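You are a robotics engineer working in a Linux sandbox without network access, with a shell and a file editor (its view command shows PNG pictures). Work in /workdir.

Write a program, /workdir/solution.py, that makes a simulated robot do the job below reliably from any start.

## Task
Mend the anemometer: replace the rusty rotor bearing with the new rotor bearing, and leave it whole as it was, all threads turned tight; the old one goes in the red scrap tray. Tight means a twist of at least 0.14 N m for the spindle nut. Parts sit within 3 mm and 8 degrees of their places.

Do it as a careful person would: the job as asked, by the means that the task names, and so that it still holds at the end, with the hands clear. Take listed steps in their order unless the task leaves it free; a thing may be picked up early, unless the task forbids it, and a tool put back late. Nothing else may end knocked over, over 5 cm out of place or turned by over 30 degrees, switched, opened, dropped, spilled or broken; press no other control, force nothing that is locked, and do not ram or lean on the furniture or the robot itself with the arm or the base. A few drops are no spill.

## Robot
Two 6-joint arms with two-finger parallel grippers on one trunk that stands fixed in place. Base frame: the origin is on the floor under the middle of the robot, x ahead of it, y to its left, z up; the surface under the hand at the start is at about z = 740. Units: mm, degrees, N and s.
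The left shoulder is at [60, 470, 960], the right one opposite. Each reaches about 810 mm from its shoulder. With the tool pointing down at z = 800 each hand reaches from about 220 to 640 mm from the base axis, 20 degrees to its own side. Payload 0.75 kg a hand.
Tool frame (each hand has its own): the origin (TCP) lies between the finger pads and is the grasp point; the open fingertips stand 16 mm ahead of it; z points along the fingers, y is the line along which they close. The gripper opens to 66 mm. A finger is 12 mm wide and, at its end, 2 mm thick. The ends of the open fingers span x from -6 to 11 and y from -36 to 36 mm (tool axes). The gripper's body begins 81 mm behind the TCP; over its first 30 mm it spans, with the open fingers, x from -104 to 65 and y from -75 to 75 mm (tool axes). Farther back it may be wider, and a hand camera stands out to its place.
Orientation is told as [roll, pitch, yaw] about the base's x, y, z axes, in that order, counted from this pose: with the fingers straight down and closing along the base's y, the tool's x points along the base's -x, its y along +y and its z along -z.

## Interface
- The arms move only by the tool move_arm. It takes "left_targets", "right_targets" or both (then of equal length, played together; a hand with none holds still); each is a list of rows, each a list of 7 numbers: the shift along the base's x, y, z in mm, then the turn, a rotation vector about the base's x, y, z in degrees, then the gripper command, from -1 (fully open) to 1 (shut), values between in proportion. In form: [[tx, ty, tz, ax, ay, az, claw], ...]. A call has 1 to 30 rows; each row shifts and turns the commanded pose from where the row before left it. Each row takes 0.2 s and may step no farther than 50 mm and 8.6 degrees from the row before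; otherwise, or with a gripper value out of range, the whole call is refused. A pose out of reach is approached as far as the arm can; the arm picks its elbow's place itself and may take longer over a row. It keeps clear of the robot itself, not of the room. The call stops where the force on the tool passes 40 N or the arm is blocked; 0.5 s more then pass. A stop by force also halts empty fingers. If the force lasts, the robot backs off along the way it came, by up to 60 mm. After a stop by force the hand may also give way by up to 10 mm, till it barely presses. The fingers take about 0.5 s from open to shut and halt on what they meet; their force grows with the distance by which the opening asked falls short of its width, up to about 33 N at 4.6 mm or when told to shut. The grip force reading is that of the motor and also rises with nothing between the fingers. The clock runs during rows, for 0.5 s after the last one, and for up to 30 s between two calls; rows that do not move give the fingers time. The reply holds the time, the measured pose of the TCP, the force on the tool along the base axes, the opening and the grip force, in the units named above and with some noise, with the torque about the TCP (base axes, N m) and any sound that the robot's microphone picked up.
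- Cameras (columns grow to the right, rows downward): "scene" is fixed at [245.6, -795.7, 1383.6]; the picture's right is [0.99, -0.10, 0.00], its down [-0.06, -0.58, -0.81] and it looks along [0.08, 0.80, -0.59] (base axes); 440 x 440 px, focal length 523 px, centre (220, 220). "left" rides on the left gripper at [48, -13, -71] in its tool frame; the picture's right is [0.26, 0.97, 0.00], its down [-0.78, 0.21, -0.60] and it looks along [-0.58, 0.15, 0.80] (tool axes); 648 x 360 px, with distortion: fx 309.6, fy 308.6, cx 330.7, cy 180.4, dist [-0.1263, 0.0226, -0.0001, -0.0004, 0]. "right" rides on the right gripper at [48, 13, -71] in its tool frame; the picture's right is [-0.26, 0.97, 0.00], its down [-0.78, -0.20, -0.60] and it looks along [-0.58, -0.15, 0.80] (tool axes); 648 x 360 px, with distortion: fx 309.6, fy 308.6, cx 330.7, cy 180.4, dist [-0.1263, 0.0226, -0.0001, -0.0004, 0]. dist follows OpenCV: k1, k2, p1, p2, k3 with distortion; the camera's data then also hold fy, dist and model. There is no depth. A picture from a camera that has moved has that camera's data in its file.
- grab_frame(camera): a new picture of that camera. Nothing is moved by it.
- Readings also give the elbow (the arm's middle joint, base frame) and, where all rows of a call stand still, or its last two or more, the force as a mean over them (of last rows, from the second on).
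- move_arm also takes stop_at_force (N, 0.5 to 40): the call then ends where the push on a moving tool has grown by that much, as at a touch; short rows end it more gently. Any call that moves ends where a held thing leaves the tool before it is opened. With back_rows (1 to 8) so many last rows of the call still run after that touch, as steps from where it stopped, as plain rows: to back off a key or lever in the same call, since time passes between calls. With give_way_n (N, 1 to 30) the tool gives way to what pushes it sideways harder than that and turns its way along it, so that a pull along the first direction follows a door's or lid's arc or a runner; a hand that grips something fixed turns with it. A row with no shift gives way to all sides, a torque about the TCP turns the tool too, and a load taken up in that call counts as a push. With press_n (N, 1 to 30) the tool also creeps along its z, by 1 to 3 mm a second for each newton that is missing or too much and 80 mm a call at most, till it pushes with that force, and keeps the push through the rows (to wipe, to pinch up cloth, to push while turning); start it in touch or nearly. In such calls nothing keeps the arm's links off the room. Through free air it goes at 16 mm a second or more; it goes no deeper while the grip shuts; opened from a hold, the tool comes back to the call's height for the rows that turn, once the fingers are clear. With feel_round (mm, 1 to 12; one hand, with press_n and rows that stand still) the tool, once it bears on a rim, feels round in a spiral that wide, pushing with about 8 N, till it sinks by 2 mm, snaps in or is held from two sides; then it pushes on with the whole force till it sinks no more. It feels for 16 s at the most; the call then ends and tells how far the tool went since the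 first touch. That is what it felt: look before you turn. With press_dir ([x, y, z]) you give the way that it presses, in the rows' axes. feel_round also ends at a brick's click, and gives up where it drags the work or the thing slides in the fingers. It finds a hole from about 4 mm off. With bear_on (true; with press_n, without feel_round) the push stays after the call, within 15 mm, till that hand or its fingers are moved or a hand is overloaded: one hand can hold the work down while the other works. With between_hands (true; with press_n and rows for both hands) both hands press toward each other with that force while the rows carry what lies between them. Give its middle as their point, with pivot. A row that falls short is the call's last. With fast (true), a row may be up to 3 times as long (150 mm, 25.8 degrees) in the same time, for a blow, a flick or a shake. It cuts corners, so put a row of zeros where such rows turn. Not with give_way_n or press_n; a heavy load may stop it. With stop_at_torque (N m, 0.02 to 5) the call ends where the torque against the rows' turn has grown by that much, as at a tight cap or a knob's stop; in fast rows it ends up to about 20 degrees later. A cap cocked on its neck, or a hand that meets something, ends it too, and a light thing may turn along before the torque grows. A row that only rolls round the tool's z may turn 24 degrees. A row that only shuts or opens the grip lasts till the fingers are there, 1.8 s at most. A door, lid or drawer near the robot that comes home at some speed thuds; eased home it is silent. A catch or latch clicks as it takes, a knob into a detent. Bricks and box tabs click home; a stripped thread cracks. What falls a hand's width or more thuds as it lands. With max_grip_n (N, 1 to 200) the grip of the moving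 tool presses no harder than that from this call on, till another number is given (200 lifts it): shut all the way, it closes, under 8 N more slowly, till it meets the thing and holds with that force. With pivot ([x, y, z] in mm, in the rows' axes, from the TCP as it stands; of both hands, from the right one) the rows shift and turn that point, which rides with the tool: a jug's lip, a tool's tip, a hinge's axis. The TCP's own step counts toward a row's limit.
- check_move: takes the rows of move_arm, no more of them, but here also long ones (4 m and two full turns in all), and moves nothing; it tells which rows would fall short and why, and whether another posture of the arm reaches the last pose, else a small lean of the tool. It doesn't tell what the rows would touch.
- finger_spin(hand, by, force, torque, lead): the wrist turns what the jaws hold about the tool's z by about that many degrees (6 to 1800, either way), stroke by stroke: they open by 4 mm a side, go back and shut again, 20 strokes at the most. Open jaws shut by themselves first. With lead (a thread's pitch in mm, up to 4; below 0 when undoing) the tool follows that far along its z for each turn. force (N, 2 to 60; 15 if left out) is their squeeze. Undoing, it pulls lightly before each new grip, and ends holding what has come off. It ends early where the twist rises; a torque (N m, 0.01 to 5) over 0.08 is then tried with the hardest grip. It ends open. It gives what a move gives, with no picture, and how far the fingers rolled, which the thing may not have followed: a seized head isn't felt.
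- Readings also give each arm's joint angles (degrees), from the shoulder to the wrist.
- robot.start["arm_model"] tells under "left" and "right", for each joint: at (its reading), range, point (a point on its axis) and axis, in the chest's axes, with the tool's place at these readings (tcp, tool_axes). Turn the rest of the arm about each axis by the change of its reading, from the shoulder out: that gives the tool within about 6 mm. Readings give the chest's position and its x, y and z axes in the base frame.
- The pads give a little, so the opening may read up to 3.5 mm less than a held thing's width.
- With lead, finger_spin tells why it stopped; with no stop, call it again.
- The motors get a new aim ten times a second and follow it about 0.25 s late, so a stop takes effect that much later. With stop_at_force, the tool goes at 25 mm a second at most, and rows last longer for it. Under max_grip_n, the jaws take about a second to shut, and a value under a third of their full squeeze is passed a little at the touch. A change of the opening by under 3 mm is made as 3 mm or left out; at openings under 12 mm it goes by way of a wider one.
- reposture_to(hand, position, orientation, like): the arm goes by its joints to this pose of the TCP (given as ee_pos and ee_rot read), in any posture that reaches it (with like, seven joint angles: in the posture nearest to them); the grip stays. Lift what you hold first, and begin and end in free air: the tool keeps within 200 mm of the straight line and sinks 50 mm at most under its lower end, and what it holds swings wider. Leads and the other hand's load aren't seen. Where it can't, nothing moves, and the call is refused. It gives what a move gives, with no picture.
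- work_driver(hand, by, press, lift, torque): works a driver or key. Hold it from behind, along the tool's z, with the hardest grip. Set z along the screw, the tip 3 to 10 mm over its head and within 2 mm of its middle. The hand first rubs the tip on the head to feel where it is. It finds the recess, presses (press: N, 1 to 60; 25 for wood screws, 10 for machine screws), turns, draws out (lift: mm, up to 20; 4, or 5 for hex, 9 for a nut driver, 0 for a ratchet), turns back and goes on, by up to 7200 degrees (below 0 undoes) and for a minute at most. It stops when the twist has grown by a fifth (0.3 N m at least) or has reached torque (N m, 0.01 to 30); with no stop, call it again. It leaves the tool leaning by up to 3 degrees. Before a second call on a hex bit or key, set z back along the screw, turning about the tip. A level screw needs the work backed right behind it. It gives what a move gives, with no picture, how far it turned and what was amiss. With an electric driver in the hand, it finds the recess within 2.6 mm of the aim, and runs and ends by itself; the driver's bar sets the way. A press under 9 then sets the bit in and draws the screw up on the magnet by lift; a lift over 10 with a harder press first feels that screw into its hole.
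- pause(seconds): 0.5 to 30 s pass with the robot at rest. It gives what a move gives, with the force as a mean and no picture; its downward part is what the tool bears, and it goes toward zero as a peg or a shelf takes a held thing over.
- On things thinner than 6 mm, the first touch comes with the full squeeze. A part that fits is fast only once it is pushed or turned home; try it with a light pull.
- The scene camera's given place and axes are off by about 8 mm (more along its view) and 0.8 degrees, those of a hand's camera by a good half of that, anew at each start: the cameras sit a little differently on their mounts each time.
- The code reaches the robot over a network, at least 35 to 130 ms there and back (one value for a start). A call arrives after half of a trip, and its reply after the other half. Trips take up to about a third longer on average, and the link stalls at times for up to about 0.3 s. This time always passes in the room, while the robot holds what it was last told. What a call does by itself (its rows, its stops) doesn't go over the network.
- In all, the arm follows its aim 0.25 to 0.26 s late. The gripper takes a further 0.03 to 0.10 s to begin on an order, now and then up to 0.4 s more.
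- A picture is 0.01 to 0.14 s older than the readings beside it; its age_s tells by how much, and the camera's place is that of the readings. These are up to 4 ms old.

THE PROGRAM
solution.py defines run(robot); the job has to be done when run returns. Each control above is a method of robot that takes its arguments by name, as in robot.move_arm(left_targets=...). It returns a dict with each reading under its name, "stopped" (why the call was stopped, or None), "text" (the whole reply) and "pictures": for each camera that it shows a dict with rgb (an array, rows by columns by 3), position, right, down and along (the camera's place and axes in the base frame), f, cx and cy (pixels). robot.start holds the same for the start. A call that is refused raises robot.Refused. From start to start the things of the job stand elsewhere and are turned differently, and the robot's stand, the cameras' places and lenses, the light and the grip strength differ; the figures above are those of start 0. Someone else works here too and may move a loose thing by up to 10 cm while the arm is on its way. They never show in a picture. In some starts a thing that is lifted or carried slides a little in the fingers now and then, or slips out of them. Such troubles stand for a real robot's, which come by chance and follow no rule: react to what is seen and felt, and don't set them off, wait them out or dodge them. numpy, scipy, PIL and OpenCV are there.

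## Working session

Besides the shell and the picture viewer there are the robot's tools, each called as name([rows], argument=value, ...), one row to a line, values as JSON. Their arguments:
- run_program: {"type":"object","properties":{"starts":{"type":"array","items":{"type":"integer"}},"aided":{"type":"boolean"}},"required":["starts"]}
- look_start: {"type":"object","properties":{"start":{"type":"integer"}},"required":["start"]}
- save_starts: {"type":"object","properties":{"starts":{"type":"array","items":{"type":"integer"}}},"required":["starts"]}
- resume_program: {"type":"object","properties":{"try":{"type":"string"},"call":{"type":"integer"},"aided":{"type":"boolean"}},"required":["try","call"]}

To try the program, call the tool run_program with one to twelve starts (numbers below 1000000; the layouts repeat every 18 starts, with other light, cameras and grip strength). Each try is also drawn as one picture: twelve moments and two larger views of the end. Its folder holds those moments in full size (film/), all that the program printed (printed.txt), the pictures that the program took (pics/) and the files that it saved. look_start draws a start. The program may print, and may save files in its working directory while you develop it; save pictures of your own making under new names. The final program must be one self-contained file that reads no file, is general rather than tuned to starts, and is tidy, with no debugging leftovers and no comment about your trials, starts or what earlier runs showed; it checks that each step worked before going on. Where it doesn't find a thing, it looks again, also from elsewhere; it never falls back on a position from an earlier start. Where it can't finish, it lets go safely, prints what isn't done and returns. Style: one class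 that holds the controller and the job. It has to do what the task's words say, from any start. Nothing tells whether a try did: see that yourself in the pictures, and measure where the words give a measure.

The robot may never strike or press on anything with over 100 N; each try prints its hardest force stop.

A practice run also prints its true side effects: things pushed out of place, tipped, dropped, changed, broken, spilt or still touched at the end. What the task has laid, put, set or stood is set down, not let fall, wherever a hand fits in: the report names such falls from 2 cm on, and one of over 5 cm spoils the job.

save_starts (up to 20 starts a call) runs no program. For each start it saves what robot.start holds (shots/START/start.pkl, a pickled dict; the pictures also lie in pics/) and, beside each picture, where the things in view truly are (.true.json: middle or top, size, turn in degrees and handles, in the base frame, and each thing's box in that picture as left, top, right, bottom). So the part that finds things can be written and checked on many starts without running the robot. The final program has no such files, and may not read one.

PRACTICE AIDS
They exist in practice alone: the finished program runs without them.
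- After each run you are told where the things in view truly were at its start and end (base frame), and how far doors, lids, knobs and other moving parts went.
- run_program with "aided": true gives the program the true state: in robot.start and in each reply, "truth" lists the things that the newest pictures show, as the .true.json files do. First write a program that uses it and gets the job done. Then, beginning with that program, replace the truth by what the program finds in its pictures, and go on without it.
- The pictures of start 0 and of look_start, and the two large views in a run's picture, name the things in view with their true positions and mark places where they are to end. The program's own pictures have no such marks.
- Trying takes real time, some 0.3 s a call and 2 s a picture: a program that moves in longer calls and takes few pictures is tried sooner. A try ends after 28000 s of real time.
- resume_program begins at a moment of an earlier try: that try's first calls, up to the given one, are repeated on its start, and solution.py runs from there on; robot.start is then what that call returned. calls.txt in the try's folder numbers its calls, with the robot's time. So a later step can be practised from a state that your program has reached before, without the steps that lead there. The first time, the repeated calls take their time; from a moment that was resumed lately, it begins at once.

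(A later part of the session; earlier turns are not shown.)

```bash
cd /workdir/dev; ls; wc -l p1_geometry.py p2_shapes.py p3_vision.py p4_job.py; cat p1_geometry.py; cat p2_shapes.py
```

```text
base.py
core.py
dbg.sh
dims.pkl
e1.py
e10.py
e2.py
e3.py
e4.py
e5.py
e6.py
e7.py
e8.py
e9.py
ex.py
fit1.pkl
fit2.pkl
geo.py
lay.pkl
mk.sh
mont.py
off.py
p1_geometry.py
p2_old.txt
p2_shapes.py
p2_v3.txt
p3_v3.txt
p3_vision.py
p4_job.py
p4_old.txt
p4_v1.txt
p4_v2.txt
p4_v3.txt
rec.py
sm.sh
t1.py
t10.py
t11.py
t12.py
t13.py
t14.py
t15.py
t16.py
t17.py
t18.py
t19.py
t2.py
t20.py
t21.py
t22.py
t23.py
t3.py
t4.py
t5.py
t6.py
t7.py
t8.py
t9.py
  156 p1_geometry.py
  253 p2_shapes.py
  233 p3_vision.py
  940 p4_job.py
 1582 total
"""Mend the anemometer: change its rusty rotor bearing for the new one.

The working arm calibrates itself on the anemometer, whose shape is known. Every part is then
found by fitting its outline to the hand camera's pictures, on the board and in the fingers.
Lengths are in mm; poses are 4 x 4 matrices.
"""
from collections import namedtuple
from types import SimpleNamespace

import cv2
import numpy as np
from scipy.optimize import least_squares
from scipy.spatial import cKDTree
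from scipy.spatial.transform import Rotation

# ---------------------------------------------------------------------------------------------
# Poses
# ---------------------------------------------------------------------------------------------

UP = np.array([0.0, 0.0, 1.0])
FINGERS_DOWN = np.diag([-1.0, 1.0, -1.0])
DEG = np.pi / 180


def frame(rotation=None, place=None):
    pose = np.eye(4)
    if rotation is not None:
        pose[:3, :3] = rotation
    if place is not None:
        pose[:3, 3] = place
    return pose


def inverse(pose):
    return frame(pose[:3, :3].T, -pose[:3, :3].T @ pose[:3, 3])


def apply(pose, points):
    return np.asarray(points, float) @ pose[:3, :3].T + pose[:3, 3]


def turn(vector):
    return Rotation.from_rotvec(vector).as_matrix()


def spin(degrees):
    return turn(UP * degrees * DEG)


def twist(step):
    """The pose made of a shift and a rotation vector."""
    return frame(turn(step[3:]), step[:3])


def offset(goal, pose):
    """Shift and rotation vector, in the common frame's axes, that lead from pose to goal."""
    return np.r_[goal[:3, 3] - pose[:3, 3], Rotation.from_matrix(goal[:3, :3] @ pose[:3, :3].T).as_rotvec()]


def shifted(pose, shift):
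    return frame(pose[:3, :3], pose[:3, 3] + shift)


def squared_up(matrix):
    u, _, v = np.linalg.svd(np.asarray(matrix, float))
    return u @ v


def unit(vectors):
    vectors = np.asarray(vectors, float)
    return vectors / np.maximum(np.linalg.norm(vectors, axis=-1, keepdims=True), 1e-9)


def beyond(vector, slack):
    """The vector, shortened by the slack."""
    return unit(vector) * max(0.0, np.linalg.norm(vector) - slack)


def bearing_of(vector):
    return np.degrees(np.arctan2(vector[1], vector[0]))


def wrap(degrees, period=360):
    return (degrees + period / 2) % period - period / 2


def yaw_of(pose):
    return bearing_of(pose[:3, 0])


def tilt_of(pose):
    return np.degrees(np.arccos(np.clip(pose[2, 2], -1, 1)))


def upright(pose):
    return frame(spin(yaw_of(pose)), pose[:3, 3])


def tool_pose(place, yaw, lean=0.0):
    """Fingers down, the camera facing along yaw; lean swings the fingertips that way too."""
    return frame(spin(yaw) @ turn([0, -lean * DEG, 0]) @ FINGERS_DOWN, place)


def upright_lean(grasp):
    """The tool's lean at which a part that is held like this stands upright."""
    return np.degrees(np.arctan2(-grasp[0, 2], -grasp[2, 2]))


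def beliefs(shift, rotation):
    """Information matrix for these spreads of the place (mm) and the rotation (degrees)."""
    spread = np.r_[np.broadcast_to(shift, 3), np.broadcast_to(rotation, 3) * DEG]
    return np.diag(spread ** -2.0)


# ---------------------------------------------------------------------------------------------
# Arm kinematics
# ---------------------------------------------------------------------------------------------

JOINTS = [0, 1, 3, 4, 5, 6]


def arm_chain(start, hand):
    model = start["arm_model"][hand]
    chest = frame(squared_up(np.transpose(start["chest axes"])), start["chest position"])
    return SimpleNamespace(
        rest=np.radians(model["at"])[JOINTS],
        limits=np.radians(model["range"])[JOINTS],
        points=apply(chest, model["point"])[JOINTS],
        axes=unit(np.array(model["axis"])[JOINTS] @ chest[:3, :3].T),
        tool=chest @ frame(squared_up(np.transpose(model["tool_axes"])), model["tcp"]),
    )


def forward(chain, joints):
    """The tool's pose and its Jacobian."""
    pose, points, axes = np.eye(4), [], []
    for point, axis, rotation in zip(chain.points, chain.axes, turn(chain.axes * (joints - chain.rest)[:, None])):
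        points.append(apply(pose, point))
        axes.append(pose[:3, :3] @ axis)
        pose = pose @ frame(rotation, point - rotation @ point)
    pose = pose @ chain.tool
    return pose, np.vstack([np.cross(axes, pose[:3, 3] - np.array(points)).T, np.transpose(axes)])


def solve_joints(chain, goal, joints):
    """Joint angles near the given ones that reach the goal, or None."""
    for _ in range(25):
        pose, jacobian = forward(chain, joints)
        error = offset(goal, pose)
        if np.linalg.norm(error[:3]) < 0.01 and np.linalg.norm(error[3:]) < 1e-4:
            return joints
        step = np.linalg.lstsq(jacobian, error, rcond=None)[0]
        joints = joints + step * min(1, 0.5 / np.abs(step).max())
    return None


# ---------------------------------------------------------------------------------------------
# Shapes, each in its own frame: the origin is the middle of the underside
# ---------------------------------------------------------------------------------------------

Cone = namedtuple("Cone", "a b radius_a radius_b stuff rims")
Slab = namedtuple("Slab", "low high stuff")

# Brightness, how much it varies with the light, and warmth (red less blue).
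STUFFS = {
    "board": (120, 25, 0), "plate": (100, 15, -40), "rail": (160, 20, 0), "red": (90, 25, 140),
    "white": (190, 20, 5), "white flank": (170, 20, 5), "black": (55, 15, 0), "black top": (60, 15, 0),
    "brass": (110, 60, 100), "brass top": (100, 60, 99), "rust": (70, 25, 60), "old seal": (70, 20, 0),
    "steel": (130, 70, 0), "shaft": (90, 50, 0), "seal": (110, 40, -70), "hole": (40, 15, 0), "bore": (110, 70, 0),
}


def ring(low, high, radius, stuff, top_radius=None, rims=(True, True)):
    return Cone(UP * low, UP * high, radius, top_radius or radius, stuff, rims)


def face(height, *discs, side=1):
    """Discs, given as radius and stuff, painted one over the other on a top face or an underside."""
    return [ring(height - side, height + 0.02 * k * side, radius, stuff, rims=(False, True))
            for k, (radius, stuff) in enumerate(discs, 1)]


def slab(low, high, stuff):
    return Slab(np.array(low, float), np.array(high, float), stuff)


def rotor_shape():
    solids = [ring(0, 20, 17, "black")] + face(20, (16.98, "black top"), (4.6, "bore"))
    for k in range(3):
        root, joint, mouth, waist, tip = [
            spin(120 * k) @ [x, y, 9.8] for x, y in ((10, 0), (52, 0), (71.2, 9.05), (71.2, -6.7), (71.2, -13.9))
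        ]
        solids += [Cone(root, joint, 2.85, 2.85, "black", (False, False)),
                   Cone(mouth, waist, 20.8, 13.4, "black", (True, True)),
                   Cone(waist, tip, 13.4, 2.2, "black", (False, True))]
    return solids


def body_shape():
    solids = [slab([-45.4, -45.4, 0], [45.4, 45.4, 7.7], "plate")]
    for near, far in ((45.9, 51.6), (-51.6, -45.9)):
        solids += [slab([near, -38, 0], [far, 38, 7.7], "rail"), slab([-38, near, 0], [38, far, 7.7], "rail")]
    return solids + [
        ring(7.7, 23, 14.4, "white flank"), ring(23, 50.3, 22, "white flank"),
        ring(50.3, 62, 22, "white", 10, (False, True)), ring(62, 111.3, 4, "shaft", rims=(True, False)),
        ring(111.3, 119.3, 4, "steel", rims=(True, False)), ring(119.3, 121, 4, "steel", 2.8, (False, True))]


def bearing_shape(metal, seal):
    discs = (11.35, seal), (7.55, metal), (5.1, "hole")
    return [ring(0, 14, 13.7, metal)] + face(14, *discs) + face(0, *discs, side=-1)


def cowl_shape():
    return [ring(0, 9, 19.1, "white flank"), ring(9, 14, 19.1, "white", 10, (False, True)),
            *face(14, (4.6, "bore")), *face(0, (19.08, "white"), (4.6, "bore"), side=-1)]


def nut_shape():
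    return [ring(0, 9.6, 7.9, "brass"), ring(9.6, 20, 14.1, "brass"), *face(20, (14.08, "brass top"), (4.2, "hole")),
            *face(9.6, (14.08, "brass top"), side=-1), *face(0, (7.88, "brass top"), (4.2, "hole"), side=-1)]


SHAPES = {
    "body": body_shape(),
    "tray": [slab([-55, -45, 0], [55, 45, 28], "red"), slab([-55.1, -45.1, 0], [55.1, 45.1, 1], "red")],
    "rusty bearing": bearing_shape("rust", "old seal"),
    "new bearing": bearing_shape("steel", "seal"),
    "rotor": rotor_shape(),
    "cowl": cowl_shape(),
    "nut": nut_shape(),
}

# A part's seat on the spindle, its height and its width between the fingers; how far above its
# underside the fingertips reach in an upright grip, and the middle of the band that they hold;
# and the tilts at which it can come to rest.
Part = namedtuple("Part", "seat height width fingertips waist tilts")
PARTS = {
    "rusty bearing": Part(62, 14, 27, 3, 7, (0, 90)),
    "new bearing": Part(62, 14, 27, 3, 7, (0, 90)),
    "rotor": Part(76, 20, 33, 7, 11, (0, 180)),
    "cowl": Part(96, 14, 37, 2, 4.5, (0, 90, 180)),
    "nut": Part(110, 20, 26.5, 4, 14.8, (0, 57, 90, 180)),
}
SPINDLE_TOP = 121
THREAD_LENGTH = 8
THREAD_PITCH = 1.25
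BOARD_HEIGHT = 750
BOARD_CORNERS = np.array([[-190, -360], [130, 360]])
BOARD_THICKNESS = 10
TRAY_FLOOR = 4
TRAY_INSIDE = np.array([49, 39])
PLATE_TOP = 7.7
PLATE_EDGE = 50
FINGERTIP = 16.4
FINGERTIP_CORNERS = np.array([[-2, 0, FINGERTIP], [8, 0, FINGERTIP]])
FULL_OPENING = 66


def moved(solids, pose):
    return [s._replace(a=apply(pose, s.a), b=apply(pose, s.b)) for s in solids]


def first_hit(solid, eye, rays):
    """Distance along each ray to the solid; infinite where it misses."""
    with np.errstate(all="ignore"):
        if isinstance(solid, Slab):
            a, b = (solid.low - eye) / rays, (solid.high - eye) / rays
            enter, leave = np.minimum(a, b).max(1), np.maximum(a, b).min(1)
            return np.where((enter < leave) & (enter > 0), enter, np.inf)
        length = np.linalg.norm(solid.b - solid.a)
        axis = (solid.b - solid.a) / length
        eye_along, ray_along = (eye - solid.a) @ axis, rays @ axis
        eye_across, ray_across = eye - solid.a - eye_along * axis, rays - ray_along[:, None] * axis
        slope = (solid.radius_b - solid.radius_a) / length
        radius = solid.radius_a + slope * eye_along
        a = (ray_across ** 2).sum(1) - (slope * ray_along) ** 2
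        b = ray_across @ eye_across - radius * slope * ray_along
        root = np.sqrt(b * b - a * (eye_across @ eye_across - radius ** 2))
        best = np.full(len(rays), np.inf)
        for t in ((-b - root) / a, (-b + root) / a):
            along = eye_along + t * ray_along
            best = np.where((along >= 0) & (along <= length) & (t > 0) & (t < best), t, best)
        for along, radius in ((0, solid.radius_a), (length, solid.radius_b)):
            t = (along - eye_along) / ray_along
            inside = ((eye_across + t[:, None] * ray_across) ** 2).sum(1) <= radius ** 2
            best = np.where(inside & (t > 0) & (t < best), t, best)
        return best


def segment(a, b, step):
    count = max(2, int(np.linalg.norm(b - a) / step + 0.37))
    return a + (b - a) * ((np.arange(count) + 0.5) / count)[:, None], np.tile(unit(b - a), (count, 1))


def cross_axes(axis):
    first = unit(np.cross(axis, [1, 0, 0] if abs(axis[0]) < 0.8 else [0, 1, 0]))
    return first, np.cross(axis, first)


def contours(solid, eye, step):
    """Points and directions along the solid's rims and, as seen from the eye, its flanks."""
    if isinstance(solid, Slab):
        (x0, y0, _), (x1, y1, z) = solid.low, solid.high
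        corners = np.array([[x0, y0, z], [x1, y0, z], [x1, y1, z], [x0, y1, z]], float)
        return [segment(corners[k - 1], corners[k], step) for k in range(4)]
    length = np.linalg.norm(solid.b - solid.a)
    axis = (solid.b - solid.a) / length
    u, v = cross_axes(axis)
    lines = []
    for middle, radius, shown in zip((solid.a, solid.b), (solid.radius_a, solid.radius_b), solid.rims):
        if shown:
            t = np.linspace(0, 2 * np.pi, max(12, int(6.3 * radius / step + 0.37)), endpoint=False)[:, None]
            lines.append((middle + radius * (np.cos(t) * u + np.sin(t) * v), np.cos(t) * v - np.sin(t) * u))
    sight = eye - solid.a
    radius = solid.radius_a + (solid.radius_b - solid.radius_a) / length * (sight @ axis)
    cosine = radius / max(np.hypot(sight @ u, sight @ v), 1e-6)
    if length > 1 and abs(cosine) < 1:
        for side in (-1, 1):
            t = np.arctan2(sight @ v, sight @ u) + side * np.arccos(cosine)
            out = np.cos(t) * u + np.sin(t) * v
            lines.append(segment(solid.a + solid.radius_a * out, solid.b + solid.radius_b * out, step))
    return lines


def outline_of(solids, step=5):
    """Points along all rims and flanks of the solids."""
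    points = []
    for solid in solids:
        if isinstance(solid, Cone):
            solid = solid._replace(rims=(True, True))
        points += [line for line, _ in contours(solid, np.array([1e3, 1e3, 1e3]), step)]
    return np.vstack(points)


def lowest(shape, pose):
    return apply(pose, outline_of(shape))[:, 2].min()


def resting_poses(name, place):
    """The poses in which a loose thing can lie on level ground at this place."""
    poses = []
    for tilt in PARTS[name].tilts if name in PARTS else (0,):
        tilted = frame(turn([0, tilt * DEG, 0]))
        middle = apply(tilted, UP * PARTS[name].waist) if name in PARTS else np.zeros(3)
        tilted[:3, 3] = -middle[0], 0, -lowest(SHAPES[name], tilted)
        if name in ("tray", "rotor"):
            yaws = range(0, 180, 15) if name == "tray" else range(0, 120, 10)
        else:
            yaws = range(0, 180 if "bearing" in name else 360, 20) if tilt % 180 else [0]
        poses += [frame(spin(yaw), place) @ tilted for yaw in yaws]
    return poses


def visible_edges(solids, eye, step, ground):
    """Edge points that the eye sees, with the change of brightness and warmth across each."""
    lines = [line for solid in solids for line in contours(solid, eye, step)]
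    points, tangents = (np.vstack(column) for column in zip(*lines))
    distance = np.linalg.norm(points - eye, axis=1)
    rays = (points - eye) / distance[:, None]
    across = np.cross(rays, tangents)
    slant, across = np.linalg.norm(across, axis=1), unit(across)
    looks = np.array([STUFFS[solid.stuff] for solid in solids] + [STUFFS[ground]], float)
    both = np.vstack([rays + 5e-4 * across, rays - 5e-4 * across])
    hits = np.array([first_hit(solid, eye, both) for solid in solids])
    depths = hits.min(0).reshape(2, -1)
    ahead, behind = looks[np.where(np.isfinite(depths), hits.argmin(0).reshape(2, -1), -1)]
    change = ahead - behind
    sure = np.abs(change[:, 0]) >= ahead[:, 1] + behind[:, 1]
    contrast = np.stack([np.sign(change[:, 0]) * sure, np.sign(change[:, 2]) * (np.abs(change[:, 2]) > 20)], 1)
    seen = (depths.max(0) > distance - 0.6) & (depths.min(0) > distance - 3) & (slant > 0.2) & change.any(1)
    return SimpleNamespace(points=points[seen], tangents=tangents[seen], across=across[seen],
                           contrast=contrast[seen], index=np.flatnonzero(seen))


def finger_lines(opening, side, length):
    """Ends of a finger's outer edge, its tip and its inner edge, in the tool frame."""
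    near, far = (np.array([x, side * opening / 2, FINGERTIP]) for x in (8.0, -1.8))
    outer = near + [0, side * 2.05, 0]
    return [(outer + length * np.array([0.203, side * 0.432, -1]), outer), (near, far),
            (far, far + length * np.array([-0.352, side * 0.097, -1]))]


def finger_edges(opening):
    points, tangents, across = [], [], []
    for side in (-1, 1):
        inside = np.array([3, side * (opening / 2 + 3), 0])
        for a, b in finger_lines(opening, side, 26):
            along, direction = segment(a + unit(b - a), b - unit(b - a), 1.0)
            points.append(along)
            tangents.append(direction)
            across.append(unit(along - inside))
    points, tangents, across = np.vstack(points), np.vstack(tangents), np.vstack(across)
    return SimpleNamespace(points=points, tangents=tangents, across=across,
                           contrast=np.tile([1.0, 0.0], (len(points), 1)), index=np.arange(len(points)))


def hand_clearance(tool, opening, points):
    """How far the nearest of the points stays from the fingers, the camera and the gripper's body."""
    x, y, z = apply(inverse(tool), points).T
    y, back = np.abs(y), FINGERTIP - z
    fingers = [-back, back - 90, -2 - 0.352 * back - x, x - 8 - 0.203 * back, y - opening / 2 - 2 - 0.432 * back]
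    rail = [88 - back, -28 - x, x - 31, y - 76]
    camera = [76 - back, 25 - x, x - 68, y - 28]
    bracket = [97 - back, -106 - x, x + 20, y - 25]
    wrist = [105 - back, back - 290, np.hypot(x, y) - 50]
    return min(np.max(gaps, axis=0).min() for gaps in (fingers, rail, camera, bracket, wrist))
```

```bash
cd /workdir/dev; cat p3_vision.py
```

```text
# ---------------------------------------------------------------------------------------------
# Pictures
# ---------------------------------------------------------------------------------------------


def make_view(picture):
    """A picture as brightness and warmth, balanced so that its grey parts are a middle grey."""
    rgb = np.asarray(picture["rgb"], np.float32)
    bright = rgb.mean(2)
    grey = (np.ptp(rgb, axis=2) < 0.25 * bright) & (bright > np.percentile(bright, 45))
    rgb = rgb * (125 / np.median(rgb[grey] if grey.any() else rgb.reshape(-1, 3) + 1, axis=0))
    axes = np.transpose([picture["right"], picture["down"], picture["along"]])
    return SimpleNamespace(
        rgb=rgb, tones=np.dstack([rgb.mean(2), rgb[..., 0] - rgb[..., 2]]),
        focal=np.array([picture["f"], picture.get("fy", picture["f"])]),
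        centre=np.array([picture["cx"], picture["cy"]]),
        distortion=np.array(picture.get("dist", np.zeros(5)), float),
        pose=frame(squared_up(axes), picture["position"]), hidden=np.zeros(bright.shape, np.uint8), ground="board",
    )


def project(view, points):
    """Pixels of points in the camera's frame."""
    flat = points[..., :2] / np.maximum(points[..., 2:], 1.0)
    x, y = flat[..., :1], flat[..., 1:]
    r2 = np.minimum(x * x + y * y, 2.5)
    k1, k2, p1, p2, k3 = view.distortion
    skew = np.concatenate([2 * p1 * x * y + p2 * (r2 + 2 * x * x), p1 * (r2 + 2 * y * y) + 2 * p2 * x * y], -1)
    return (flat * (1 + r2 * (k1 + r2 * (k2 + r2 * k3))) + skew) * view.focal + view.centre


def pixels_of(view, points):
    """Pixels of points in the base frame."""
    return project(view, apply(inverse(view.pose), points))


def rays_of(view, pixels):
    """Directions in the base frame in which these pixels look."""
    pixels = np.asarray(pixels, float)
    rays = np.concatenate([(pixels - view.centre) / view.focal, np.ones_like(pixels[..., :1])], -1)
    for _ in range(12):
        rays[..., :2] += (pixels - project(view, rays)) / view.focal
    return unit(rays @ view.pose[:3, :3].T)


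def at_height(view, pixels, height):
    rays, eye = rays_of(view, pixels), view.pose[:3, 3]
    return eye + rays * (height - eye[2]) / np.minimum(rays[..., 2:], -1e-3)


def sample(image, pixels):
    grid = np.float32(pixels).reshape(len(pixels), -1, 2)
    values = cv2.remap(image, grid, None, cv2.INTER_LINEAR, borderMode=cv2.BORDER_REPLICATE)
    return values.reshape(pixels.shape[:-1] + image.shape[2:])


def in_sight(view, pixels):
    rows, columns = view.hidden.shape
    u, v = np.moveaxis(np.clip(pixels, -1, 10000).astype(int), -1, 0)
    inside = (u > 3) & (u < columns - 4) & (v > 3) & (v < rows - 4)
    return inside & (view.hidden[np.clip(v, 0, rows - 1), np.clip(u, 0, columns - 1)] == 0)


def hide(view, points, margin=3):
    """Leave out of all fits what lies behind the hull of these points of the base frame."""
    hull = cv2.convexHull(np.int32(np.clip(pixels_of(view, points), -3000, 3000)))
    cv2.fillConvexPoly(view.hidden, hull, 1)
    cv2.polylines(view.hidden, [hull], True, 1, 2 * margin)


def without(view, *things):
    """The same view with these things, each a shape and its pose, left out."""
    view = SimpleNamespace(**{**vars(view), "hidden": view.hidden.copy()})
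    for shape, pose in things:
        for solid in shape:
            points = apply(pose, outline_of([solid]))
            if apply(inverse(view.pose), points)[:, 2].min() > 10:
                hide(view, points)
    return view


def lay_out(view, edges, pose):
    """Where the edges of a thing at this pose fall in the picture, and their normals there."""
    pixels = pixels_of(view, apply(pose, edges.points))
    along = unit(pixels_of(view, apply(pose, edges.points + 0.1 * edges.tangents)) - pixels)
    normals = np.stack([-along[:, 1], along[:, 0]], 1)
    ahead = pixels_of(view, apply(pose, edges.points + 0.1 * edges.across)) - pixels
    return pixels, along, normals * np.sign((ahead * normals).sum(1))[:, None]


def edge_strength(slopes, contrast):
    """How well slopes of brightness and warmth match the contrast that is expected."""
    bright, warm = contrast[..., 0], contrast[..., 1]
    unsigned = np.where(warm == 0, 1.0, 0.4) * np.abs(slopes[..., 0])
    return np.where(bright == 0, unsigned, bright * slopes[..., 0]) + warm * slopes[..., 1]


def nearest_edges(view, pixels, along, normals, contrast, reach):
    """How far along each normal the picture's edge lies, and whether there is one."""
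    steps = np.arange(-reach - 1, reach + 1.01, 0.5)
    line = pixels[:, None] + steps[None, :, None] * normals[:, None]
    tones = np.mean([sample(view.tones, line + k * along[:, None]) for k in (-1, 0, 1)], axis=0)
    strength = edge_strength(tones[:, 2:] - tones[:, :-2], contrast[:, None])
    before, here, after, steps = strength[:, :-2], strength[:, 1:-1], strength[:, 2:], steps[2:-2]
    peak = (here >= before) & (here > after) & (here > 5)
    merit = np.where(peak, np.sqrt(np.abs(here)) * np.exp(-0.5 * (steps / reach) ** 2), 0)
    best = (np.arange(len(pixels)), merit.argmax(1))
    bend = np.minimum(before[best] - 2 * here[best] + after[best], -1e-6)
    return steps[best[1]] + 0.25 * np.clip((before[best] - after[best]) / bend, -1, 1), peak[best]


def is_large(shape):
    return isinstance(shape, list) and (len(shape) > 9 or isinstance(shape[0], Slab))


def edges_for(view, shape, pose, step):
    """A shape is a list of solids, or edges that are the same from everywhere."""
    if isinstance(shape, list):
        return visible_edges(shape, apply(inverse(pose), view.pose[:3, 3]), step, view.ground)
    return shape


def fit(view, shape, pose, prior, reaches=(6, 4, 3, 2, 2), expected=None):
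    """Move the shape from this pose till its edges lie on the picture's.

    The prior is the information about the expected pose, in the thing's own axes. The result
    holds the pose, the share of edge points that met an edge, the share that was in sight, and
    the information that the picture gave.
    """
    expected = pose if expected is None else expected
    result = SimpleNamespace(pose=pose, match=0.0, shown=0.0, information=np.zeros((6, 6)))
    for reach in reaches:
        edges = edges_for(view, shape, pose, 1.5 if is_large(shape) else 0.8)
        pixels, along, normals = lay_out(view, edges, pose)
        shown = in_sight(view, pixels)
        if shown.sum() < 15:
            return result
        pixels, along, normals, points = pixels[shown], along[shown], normals[shown], edges.points[shown]
        distance, found = nearest_edges(view, pixels, along, normals, edges.contrast[shown], reach)
        nudges = np.diag([1e-2] * 3 + [1e-4] * 3)
        jacobian = np.transpose([
            ((pixels_of(view, apply(pose @ twist(nudge), points)) - pixels) * normals).sum(1) / nudge.max()
            for nudge in nudges])
        pull, step = prior @ offset(inverse(pose) @ expected, np.eye(4)), np.zeros(6)
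        for _ in range(6):
            residual = distance - jacobian @ step
            weight = found / (1 + (4 * residual / reach) ** 2) / reach
            information = jacobian.T @ (jacobian * weight[:, None])
            step = np.linalg.solve(information + prior, jacobian.T @ (weight * distance) + pull)
        pose = pose @ twist(step)
    close = found & (np.abs(distance - jacobian @ step) < 0.8)
    return SimpleNamespace(pose=pose, match=close.mean(), shown=shown.mean(), information=information)


def likely_poses(view, shape, poses, radius, step, count=3):
    """Slide the shape level from each of the poses; gives the places that match the edges best."""
    tiles = int(np.ceil(radius / 40))
    half = radius / tiles
    middles = (np.arange(tiles) * 2 + 1) * half - radius
    poses = [shifted(pose, [x, y, 0]) for pose in poses for x in middles for y in middles]
    corners = half * np.array([[0, 0, 0], [1, 1, 0], [1, -1, 0], [-1, 1, 0], [-1, -1, 0]])
    if tiles > 1:
        poses = [pose for pose in poses if in_sight(view, pixels_of(view, pose[:3, 3] + corners)).any()] or poses[:1]
    distance = np.median([np.linalg.norm(pose[:3, 3] - view.pose[:3, 3]) for pose in poses])
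    blur = max(1.0, 0.45 * step * view.focal[0] / distance)
    smooth = cv2.GaussianBlur(view.tones, (0, 0), blur)
    slopes = np.dstack([cv2.Sobel(smooth, -1, 1, 0), cv2.Sobel(smooth, -1, 0, 1)]) * (blur / 8)
    line = np.arange(-half, half + step / 2, step)
    slides = np.stack(np.meshgrid(line, line, [0.0]), -1).reshape(-1, 3)
    found = []
    for pose in poses:
        edges = edges_for(view, shape, pose, 6.0 if is_large(shape) else 2.5)
        _, _, normals = lay_out(view, edges, pose)
        pixels = pixels_of(view, apply(pose, edges.points) + slides[:, None])
        shown = in_sight(view, pixels)
        if shown.any():
            slope = sample(slopes, pixels)
            strength = edge_strength(slope[..., :2] * normals[:, :1] + slope[..., 2:] * normals[:, 1:], edges.contrast)
            merit = (np.clip(strength, -10, 10) * shown).sum(1) / np.maximum(shown.sum(1), 0.6 * len(normals))
            found.append((merit.max(), shifted(pose, slides[merit.argmax()])))
    return [pose for _, pose in sorted(found, key=lambda entry: -entry[0])[:count]]


def blobs(view, middle, radius):
    """The places round the middle, and at its height, where something small stands out most from its ground."""
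    line = np.arange(-radius, radius + 1, 2.0)
    places = middle + np.stack(np.meshgrid(line, line, [0.0]), -1)[:, :, 0]
    pixels = pixels_of(view, places)
    colours = np.uint8(np.clip(sample(view.rgb, pixels), 0, 255))
    shown = in_sight(view, pixels) & (apply(inverse(view.pose), places)[..., 2] > 20)
    colours[~shown] = 125
    difference = np.linalg.norm(np.float32(colours) - cv2.medianBlur(colours, 31), axis=2) * shown
    strength = cv2.GaussianBlur(np.float32(np.minimum(difference, 70)), (0, 0), 4)
    peaks = (strength == cv2.dilate(strength, np.ones((11, 11)))) & (strength > 12)
    return places[peaks][np.argsort(-strength[peaks])]


def surface_tones(view, shape, pose):
    """For each stuff in sight, its share of the thing's picture and its brightness and warmth there."""
    outline = pixels_of(view, apply(pose, outline_of(shape)))
    grid = np.stack(np.meshgrid(*np.linspace(outline.min(0), outline.max(0), 40).T), -1).reshape(-1, 2)
    eye, rays = apply(inverse(pose), view.pose[:3, 3]), rays_of(view, grid) @ pose[:3, :3]
    hits = np.array([first_hit(solid, eye, rays) for solid in shape])
    shown = np.isfinite(hits.min(0)) & in_sight(view, grid)
    stuffs = np.array([solid.stuff for solid in shape])[hits.argmin(0)[shown]]
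    tones = sample(view.tones, grid)[shown]
    return {str(stuff): (np.mean(stuffs == stuff), *np.median(tones[stuffs == stuff], axis=0)) for stuff in set(stuffs)}


def colours_agree(view, shape, pose):
    """Whether the picture has the thing's colours at this pose; glare may whiten a metal."""
    agreeing = 0
    for stuff, (share, bright, warm) in surface_tones(view, shape, pose).items():
        usual, spread, warmth = STUFFS[stuff]
        if abs(warmth) > 20:
            glare = spread > 50 and bright > 160
            agreeing += share * (glare or 0.25 * min(1, bright / usual) < warm / warmth < 2.2 * bright / usual)
        else:
            agreeing += share * (abs(warm) < 15 + 0.1 * bright and (spread > 30 or 0.3 < bright / usual < 1.8))
    return agreeing > 0.75


def search(view, shape, poses, radius, step, prior, count=5, reaches=(6, 4, 3, 2, 2)):
    """The best fit of the shape within the radius of these poses; None if it is not there."""
    best = None
    for guess in likely_poses(view, shape, poses, radius, step, count):
        found = fit(view, shape, guess, prior, reaches)
        found.merit = found.match * min(1, found.shown + 0.3)
        if (best is None or found.merit > best.merit) and colours_agree(view, shape, found.pose):
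            best = found
    return best if best is not None and best.merit > 0.55 else None
```

```bash
cd /workdir/dev; sed -n 1,420p p4_job.py
```

```text
# ---------------------------------------------------------------------------------------------
# The controller and the job
# ---------------------------------------------------------------------------------------------

CRUISE_HEIGHT = 170
STAND_FRONT = 262
STROKE = 300
TIGHTENING_TORQUE = 0.22
WIDE_REACHES = (10, 8, 6, 4, 3, 2, 2)


class Mender:
    """Drives one arm through the repair while the other waits aside.

    A step that can be tried again raises InterruptedError; RuntimeError ends the job.
    """

    def __init__(self, robot):
        self.robot = robot
        self.reply = robot.start
        self.claws = {"left": -1.0, "right": -1.0}
        self.body = None
        self.stack = {name: frame(None, UP * PARTS[name].seat) for name in ("rusty bearing", "rotor", "cowl", "nut")}
        self.loose = {}
        self.held = self.grasp = None
        self.rotor_yaw = self.rising = self.sinking = 0.0
        self.use("right")

    # -- readings -----------------------------------------------------------------------------

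    def use(self, hand):
        """Work with this hand from now on; it is not calibrated yet."""
        start = self.robot.start
        self.hand = hand
        self.side = 1 if hand == "left" else -1
        self.chain = arm_chain(start, hand)
        self.shoulder = self.chain.points[1]
        self.errors = np.zeros(6)
        self.aim = self.read_pose(self.reply)
        self.given_mount = inverse(self.read_pose(start)) @ make_view(start["pictures"][hand]).pose
        self.mount = self.given_mount

    def read(self, name):
        return self.reply[f"{self.hand}_{name}"]

    def read_pose(self, reply):
        rotation = Rotation.from_euler("xyz", reply[self.hand + "_ee_rot"], degrees=True).as_matrix()
        return frame(rotation @ FINGERS_DOWN, reply[self.hand + "_ee_pos"])

    def joints(self):
        """The motors' angles, made finer by the reading of the tool's pose."""
        coarse = np.radians(self.read("joint angles"))[JOINTS]
        pose, jacobian = forward(self.chain, coarse)
        weights = np.r_[[10.0] * 3, [25 / DEG] * 3]
        rows = np.vstack([jacobian * weights[:, None], np.eye(6) * 5 / DEG])
        miss = np.r_[offset(self.read_pose(self.reply), pose) * weights, np.zeros(6)]
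        return coarse + np.linalg.lstsq(rows, miss, rcond=None)[0]

    def tool(self):
        """Where the tool truly is."""
        return forward(self.chain, self.joints() + self.errors)[0]

    def outward(self, place):
        return bearing_of(place - self.shoulder)

    def swing(self, pose):
        """How far the camera faces away from straight out."""
        return wrap(yaw_of(pose) + 180 - self.outward(pose[:3, 3]))

    def push(self):
        """How hard the tool presses down, beyond the joints' friction."""
        return self.read("force")[2] - self.sinking

    def pull(self):
        return self.rising - self.read("force")[2]

    # -- motion -------------------------------------------------------------------------------

    def call(self, name, **arguments):
        self.reply = getattr(self.robot, name)(**arguments)
        return self.reply

    def play(self, steps, **options):
        """Send shifts and rotation vectors as rows; False if the robot stopped them."""
        rows = [[*map(float, step[:3]), *map(float, np.degrees(step[3:])), self.claws[self.hand]] for step in steps]
        for first in range(0, len(rows), 30):
            reply = self.call("move_arm", **{self.hand + "_targets": rows[first:first + 30]}, **options)
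            stopped = reply["stopped"] or "out of reach" in reply["text"]
            if "out of reach" in reply["text"]: L("OUT OF REACH", reply["text"].split("out of reach")[1][:150])
            for step in steps[first:first + 30]:
                self.aim = frame(turn(step[3:]) @ self.aim[:3, :3], self.aim[:3, 3] + step[:3])
            if stopped:
                self.aim = self.read_pose(self.reply)
            self.check_hold()
            if stopped:
                return False
        return True

    def check_hold(self):
        if self.held and self.read("gripper_width") < PARTS[self.held].width - 14:
            name = self.held
            self.loose[name], self.held = self.pose_of(name), None
            raise InterruptedError(f"the {name} slipped out of the fingers")

    def swing_to(self, goal):
        """Go by the joints, in free air; afterwards the commanded pose is known exactly."""
        joints = self.joints_for(goal)
        self.aim = forward(self.chain, joints)[0]
        angles = Rotation.from_matrix(self.aim[:3, :3] @ FINGERS_DOWN).as_euler("xyz", degrees=True)
        self.call("reposture_to", hand=self.hand, position=self.aim[:3, 3].tolist(), orientation=angles.tolist(),
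                  like=np.insert(np.degrees(joints), 2, 0).tolist())

    def roll(self, degrees, pace=20, rise=0.0, **options):
        """Turn the last joint; positive is anticlockwise from above."""
        count = int(np.ceil(abs(degrees) / pace))
        lift = self.steps_to(self.joints(), shifted(self.tool(), UP * rise), 50)[0][0]
        step = (lift + np.r_[0, 0, 0, -self.aim[:3, 2] * degrees * DEG]) / count
        return self.play([step] * count + [np.zeros(6)] * 2, **options)

    def set_opening(self, opening):
        claw = float(np.clip(1 - 2 * opening / FULL_OPENING, -1, 1))
        if claw != self.claws[self.hand]:
            self.claws[self.hand] = claw
            self.play([np.zeros(6)] * 3)

    def joints_for(self, goal):
        """The motors' angles at which the tool truly stands at the goal; None if out of reach."""
        near = np.radians([-self.side * self.outward(goal[:3, 3]), 25, 70, 0, 85, self.side * self.swing(goal)])
        joints, palm = solve_joints(self.chain, goal, near), apply(goal, [0, 0, -90])
        if joints is None or palm[0] < STAND_FRONT and palm[2] < BOARD_HEIGHT + 200:
            return None
        joints = joints - self.errors
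        low, high = self.chain.limits.T
        margin = np.radians([5, 3, 24, 5, 3, 5])
        return joints if (joints > low + margin).all() and (joints < high - 3 * DEG).all() else None

    def within_reach(self, pose):
        """The pose, with the fingertips swung out or in as far as is needed to get there."""
        axis = spin(self.outward(pose[:3, 3])) @ [0, -DEG, 0]
        for lean in sorted(range(-45, 46, 3), key=abs):
            leaning = frame(turn(axis * lean) @ pose[:3, :3], pose[:3, 3])
            if self.joints_for(leaning) is not None:
                return leaning
        raise RuntimeError("a place is out of the arm's reach")

    def steps_to(self, joints, goal, pace):
        """Rows that take the tool straight to the goal, and the joints there."""
        start = forward(self.chain, joints + self.errors)[0]
        way = offset(goal, start)
        count = int(max(1, np.ceil(np.linalg.norm(way[:3]) / pace), np.ceil(np.linalg.norm(way[3:]) / (7 * DEG))))
        steps = []
        for share in np.arange(1, count + 1) / count:
            pose = frame(turn(way[3:] * share) @ start[:3, :3], start[:3, 3] + way[:3] * share)
            solved = solve_joints(self.chain, pose, joints + self.errors)
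            if solved is None:
                raise RuntimeError("a place is out of the arm's reach")
            aim = solved - self.errors
            steps.append(offset(forward(self.chain, aim)[0], forward(self.chain, joints)[0]))
            joints = aim
        return steps, joints

    def go(self, *goals, pace=25, rest=0, **options):
        """Move through the goals in straight lines."""
        joints, steps = self.joints(), []
        for goal in goals:
            more, joints = self.steps_to(joints, goal, pace)
            steps += more
        if not self.play(steps + [np.zeros(6)] * rest, **options):
            raise InterruptedError("the arm was stopped on its way")

    def travel(self, goal):
        """Rise, cross over everything on the board and come down to the goal."""
        start = self.tool()
        ends = [np.r_[pose[:2, 3], max(pose[2, 3], self.body[2, 3] + CRUISE_HEIGHT), self.swing(pose)]
                for pose in (start, goal)]
        count = int(np.ceil(max(np.linalg.norm((ends[1] - ends[0])[:3]) / 100, abs(ends[1][3] - ends[0][3]) / 60)))
        if np.linalg.norm(goal[:2, 3] - start[:2, 3]) < 12 and abs(ends[1][3] - ends[0][3]) < 12:
            return self.go(goal)
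        way = [self.within_reach(tool_pose(end[:3], self.outward(end[:3]) + end[3]))
               for end in np.linspace(*ends, count + 1)]
        return self.go(*way, goal)

    def miss(self, goal, point):
        """What a point of the tool lacks of its place in the goal, and the tool of its orientation."""
        pose = self.tool()
        return np.r_[apply(goal, point) - apply(pose, point), offset(goal, pose)[3:]]

    def trim(self, point, shift, rotation, rise=0.0):
        """A small move of a point of the tool.

        The shift is made by the elbow and the wrist alone, as the big joints stick and then jump.
        """
        pose, jacobian = forward(self.chain, self.joints() + self.errors)
        jacobian[:3] += np.cross(jacobian[3:].T, pose[:3, :3] @ point).T
        change = np.linalg.solve(jacobian, np.r_[UP * rise, rotation])
        change[2:5] += np.linalg.solve(jacobian[:3, 2:5], shift)
        joints = solve_joints(self.chain, self.aim, self.joints())
        joints = self.joints() if joints is None else joints
        step = offset(forward(self.chain, joints + change)[0], forward(self.chain, joints)[0])
        count = int(max(np.linalg.norm(step[:3]) / 6, np.linalg.norm(step[3:]) / (5 * DEG))) + 1
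        if not self.play([step / count] * count + [np.zeros(6)]):
            raise InterruptedError("the arm met something")

    def settle(self, goal, point=np.zeros(3), across=1.0, height=2.0, tilt=1.0, tries=8):
        """Bring a point of the tool to its place in the goal against the joints' friction."""
        for _ in range(tries):
            miss = self.miss(goal, point)
            L("    settle", miss * U, np.array(self.read("force")))
            if (np.hypot(*miss[:2]) < across and abs(miss[2]) < height and np.hypot(*miss[3:5]) < tilt * DEG
                    and abs(miss[5]) < 3 * DEG):
                return
            if np.linalg.norm(miss[:3]) > 20 or np.linalg.norm(miss[3:]) > 8 * DEG:
                self.go(goal, rest=1)
            else:
                rotation = np.r_[beyond(miss[3:5], 0.7 * tilt * DEG), beyond(miss[5:], DEG)]
                self.trim(point, 0.85 * np.r_[miss[:2], beyond(miss[2:3], height / 3)], rotation)

    # -- what is where ------------------------------------------------------------------------

    def guided(self):
        """The pose of the part that the hand holds or pushes."""
        return self.tool() @ self.grasp

    def pose_of(self, name):
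        if name == self.held:
            return self.guided()
        return self.body @ self.stack[name] if name in self.stack else self.loose[name]

    def height_of(self, name):
        """How far the part's underside is above the board."""
        return self.pose_of(name)[2, 3] - self.body[2, 3]

    def axis(self, height, yaw):
        """The pose of a part on the spindle."""
        return self.body @ frame(spin(yaw - yaw_of(self.body)), UP * height)

    def on_spindle(self, pose):
        x, y, z = apply(inverse(self.body), pose[:3, 3])
        return np.hypot(x, y) < 5 and z < SPINDLE_TOP - 1.8

    def put_in_stack(self, name, pose):
        self.loose.pop(name, None)
        self.stack[name] = frame(spin(yaw_of(pose) - yaw_of(self.body)), UP * (pose[2, 3] - self.body[2, 3]))

    def assembly(self):
        """The body with the parts that are on it, in the body's frame."""
        return SHAPES["body"] + [solid for name, pose in self.stack.items() for solid in moved(SHAPES[name], pose)]

    def things(self, *names):
        return [(SHAPES[name], self.body if name == "body" else self.pose_of(name)) for name in names if name]

    def all_but(self, *names):
        """The shapes and poses of all other known things that are not in the hand."""
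        return self.things(*(name for name in ("body", *self.stack, *self.loose) if name not in names))

    def obstacles(self, things):
        """Points on these things, and on a slope behind the board where other things may stand."""
        behind = [[BOARD_CORNERS[1, 0] + 20 + z / 2, y, z] for y in range(-400, 401, 20) for z in range(0, 301, 20)]
        return np.vstack([apply(self.body, behind)] + [apply(pose, outline_of(shape)) for shape, pose in things])

    def on_board(self, points, margin=0):
        flat = apply(inverse(self.body), points)[..., :2]
        return bool(((flat > BOARD_CORNERS[0] + margin) & (flat < BOARD_CORNERS[1] - margin)).all())

    # -- looking ------------------------------------------------------------------------------

    def look(self):
        """A picture from the working hand, with the camera's true pose and the fingers hidden."""
        self.call("pause", seconds=0.5)
        self.check_hold()
        view = make_view(self.robot.grab_frame(camera=self.hand)["pictures"][self.hand])
        view.joints, view.opening = self.joints(), self.read("gripper_width")
        return self.placed(view)

    def placed(self, view):
        view.tool = forward(self.chain, view.joints + self.errors)[0]
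        view.pose = view.tool @ self.mount
        view.hidden[:] = 0
        for side in (-1, 1):
            hide(view, apply(view.tool, np.vstack(finger_lines(view.opening, side, 70))), 5)
        return view

    def see_rotor(self, view, wide=False):
        """Bring the yaw of the rotor on the spindle up to date."""
        view = without(view, *self.things(*(name for name in self.stack if name != "rotor")))
        pose, prior = self.pose_of("rotor"), beliefs(1, [0.5, 0.5, 10])
        found = fit(view, SHAPES["rotor"], pose, prior)
        if wide or found.match < 0.7:
            turned = [pose @ frame(spin(yaw)) for yaw in range(-60, 60, 4)]
            found = search(view, SHAPES["rotor"], turned, 1, 3, prior, 3)
        if found is not None:
            self.stack["rotor"][:3, :3] = spin(yaw_of(inverse(self.body) @ found.pose))

    def see_body(self, view, tilt=0.4):
        """Bring the body's pose up to date; False if the picture does not show it."""
        view, expected = without(view, *self.things(self.held)), upright(self.body)
        prior = beliefs(4, [tilt, tilt, 3])
        if "rotor" in self.stack:
            self.see_rotor(view)
        found = fit(view, self.assembly(), expected, prior)
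        if found.match < 0.7:
            lifted = [shifted(expected, UP * lift) for lift in ((0, 5, 10) if tilt > 1 else (0,))]
            found = search(view, self.assembly(), lifted, 24, 2, prior, 3) or found
        L("  body", found.match, found.shown, offset(found.pose, expected) * U)
        if found.match > 0.6:
            self.body = found.pose
        return found.match > 0.6

    def see_held(self, view):
        """Bring the held part's pose in the fingers up to date."""
        shape, guess = SHAPES[self.held], view.tool @ self.grasp
        prior = beliefs([4, 0.5, 4], [0.6, 6, 5])
        found = fit(view, shape, guess, prior)
        if found.match < 0.75:
            guesses = [guess @ twist([0, 0, z, 0, tilt * DEG, 0]) for z in range(-12, 13, 3) for tilt in (-20, 0, 20)]
            other = search(view, shape, guesses, 9, 1.5, prior, 4)
            found = other if other is not None and other.match > found.match else found
        L("  held", self.held, found.match, found.shown, offset(inverse(guess) @ found.pose, np.eye(4)) * U, (inverse(view.tool) @ found.pose)[:3, 3])
        if found.match < 0.5:
            raise InterruptedError(f"the {self.held} cannot be made out in the fingers")
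        self.grasp = inverse(view.tool) @ found.pose

    def see_on_spindle(self, view, name):
        """Look for a part anywhere along the spindle; True if it is there."""
        known = name in self.stack
        yaws = [yaw_of(self.pose_of(name))] if known or name != "rotor" else range(0, 120, 10)
        poses = [self.axis(height, yaw) for height in range(PARTS[name].seat, SPINDLE_TOP, 3) for yaw in yaws]
        found = search(view, SHAPES[name], poses, 2, 1, beliefs([1, 1, 6], [4, 4, 10]), 4)
        L("  on spindle", name, found and (round(found.match, 2), round(found.shown, 2), offset(found.pose, self.body) * U))
        if found is None or not self.on_spindle(found.pose):
            return False
        self.put_in_stack(name, found.pose)
        return True

    def see_loose(self, view, name, middle, radius):
        """Search for a loose thing on the board; True if it is there."""
        view = without(view, *self.things(self.held), *self.all_but(name))
        yaws = {"tray": range(0, 180, 15), "rotor": range(0, 120, 10)}.get(name, [0])
        if radius < 20 and name in self.loose:
            yaws = [yaw_of(self.loose[name])]
        level = self.body[2, 3] + (PARTS[name].rest if name in PARTS else 0)
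        poses = [frame(spin(yaw), [*middle[:2], level]) for yaw in yaws]
        step = 2 if radius < 20 else 6 if is_large(SHAPES[name]) else 3
        found = search(view, SHAPES[name], poses, radius, step, beliefs([8, 8, 1.5], [1, 1, 10]), 6)
        L("  loose", name, radius, found and (round(found.match, 2), round(found.shown, 2), apply(inverse(self.body), found.pose[:3, 3])))
        if found is None or not self.on_board(found.pose[:3, 3], -10):
            return False
        self.loose[name] = found.pose
        return True

    def lookouts(self, near):
        """Poses from which the camera covers the board, the nearest to this place first."""
        for swing, across in ((0, (130,)), (70, (250, 130, 10, -110)), (-70, (250, 130, 10, -110))):
            targets = [apply(self.body, [x, self.side * y, 0]) for x in (-130, -40, 50) for y in across]
            for target in sorted(targets, key=lambda target: np.linalg.norm(target - near)):
                yaw = yaw_of(self.body) + swing
                pose = tool_pose(target + spin(yaw) @ [-40, 0, 215], yaw)
                if np.linalg.norm((pose[:3, 3] - self.shoulder)[:2]) < 600 and abs(self.swing(pose)) < 140:
                    yield target, self.within_reach(pose)

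    def survey(self, *names):
        """Search the board for these loose things."""
        near = self.loose[names[0]][:3, 3] if names[0] in self.loose else apply(self.body, [-130, 0, 0])
        for name in names:
            self.loose.pop(name, None)
        for target, pose in self.lookouts(near):
            self.travel(pose)
            view = self.look()
            for name in names:
                if name not in self.loose:
                    self.see_loose(view, name, target, 280)
            if all(name in self.loose for name in names):
                return
        raise RuntimeError("cannot find the " + " and the ".join(name for name in names if name not in self.loose))

    # -- finding the anemometer and calibrating on it -----------------------------------------

    def step_aside(self):
        self.go(tool_pose([280, 380 * self.side, 1080], 0))

    def overviews(self):
        """Pictures of the table: the scene camera's first, then those of each hand."""
        yield make_view(self.robot.grab_frame(camera="scene")["pictures"]["scene"])
        yield make_view(self.robot.start["pictures"]["scene"])
        for hand in ("right", "left"):
            self.use(hand)
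            for x, y in ((330, 130), (420, 150), (250, 150), (330, 330), (440, 330)):
                self.go(tool_pose([x, y * self.side, 1020], 0))
                view = self.look()
                self.step_aside()
                yield view

    def mast(self):
        """The assembly without the rotor's arms and cups, whose yaw may be any."""
        return SHAPES["body"] + [solid for name, pose in self.stack.items()
                                 for solid in moved(SHAPES[name][:1] if name != "nut" else SHAPES[name], pose)] \
            + moved(SHAPES["cowl"][1:2], self.stack["cowl"])

    def find_anemometer(self):
        """Find it roughly, and choose the hand on its side."""
        for hand in ("left", "right"):
            self.use(hand)
            self.step_aside()
        poses = [frame(spin(yaw), [420, y, BOARD_HEIGHT]) for y in (-320, 0, 320) for yaw in range(-45, 45, 15)]
        for view in self.overviews():
            found = search(view, self.mast(), poses, 160, 7, beliefs([15, 15, 5], [3, 3, 10]), 8)
            if found is not None:
                place = np.r_[found.pose[:2, 3], BOARD_HEIGHT]
                self.body = frame(spin(bearing_of(place) + wrap(yaw_of(found.pose) - bearing_of(place), 90)), place)
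                L("found", found.merit, place, yaw_of(self.body))
                return self.use("left" if place[1] > 0 else "right")
        raise RuntimeError("cannot find the anemometer")

    def fit_fingers(self, view):
        """The tool's pose in the camera's frame, from the outline of the fingers."""
        view = SimpleNamespace(**{**vars(view), "hidden": np.zeros_like(view.hidden)})
        edges, prior = finger_edges(view.opening), beliefs(6, 0.6)
        guesses = likely_poses(view, edges, [shifted(view.tool, UP * z) for z in range(-12, 13, 3)], 12, 1.0, 2)
        best = max((fit(view, edges, pose, prior, expected=view.tool) for pose in guesses), key=lambda f: f.match)
        best.pose = inverse(view.pose) @ best.pose
```

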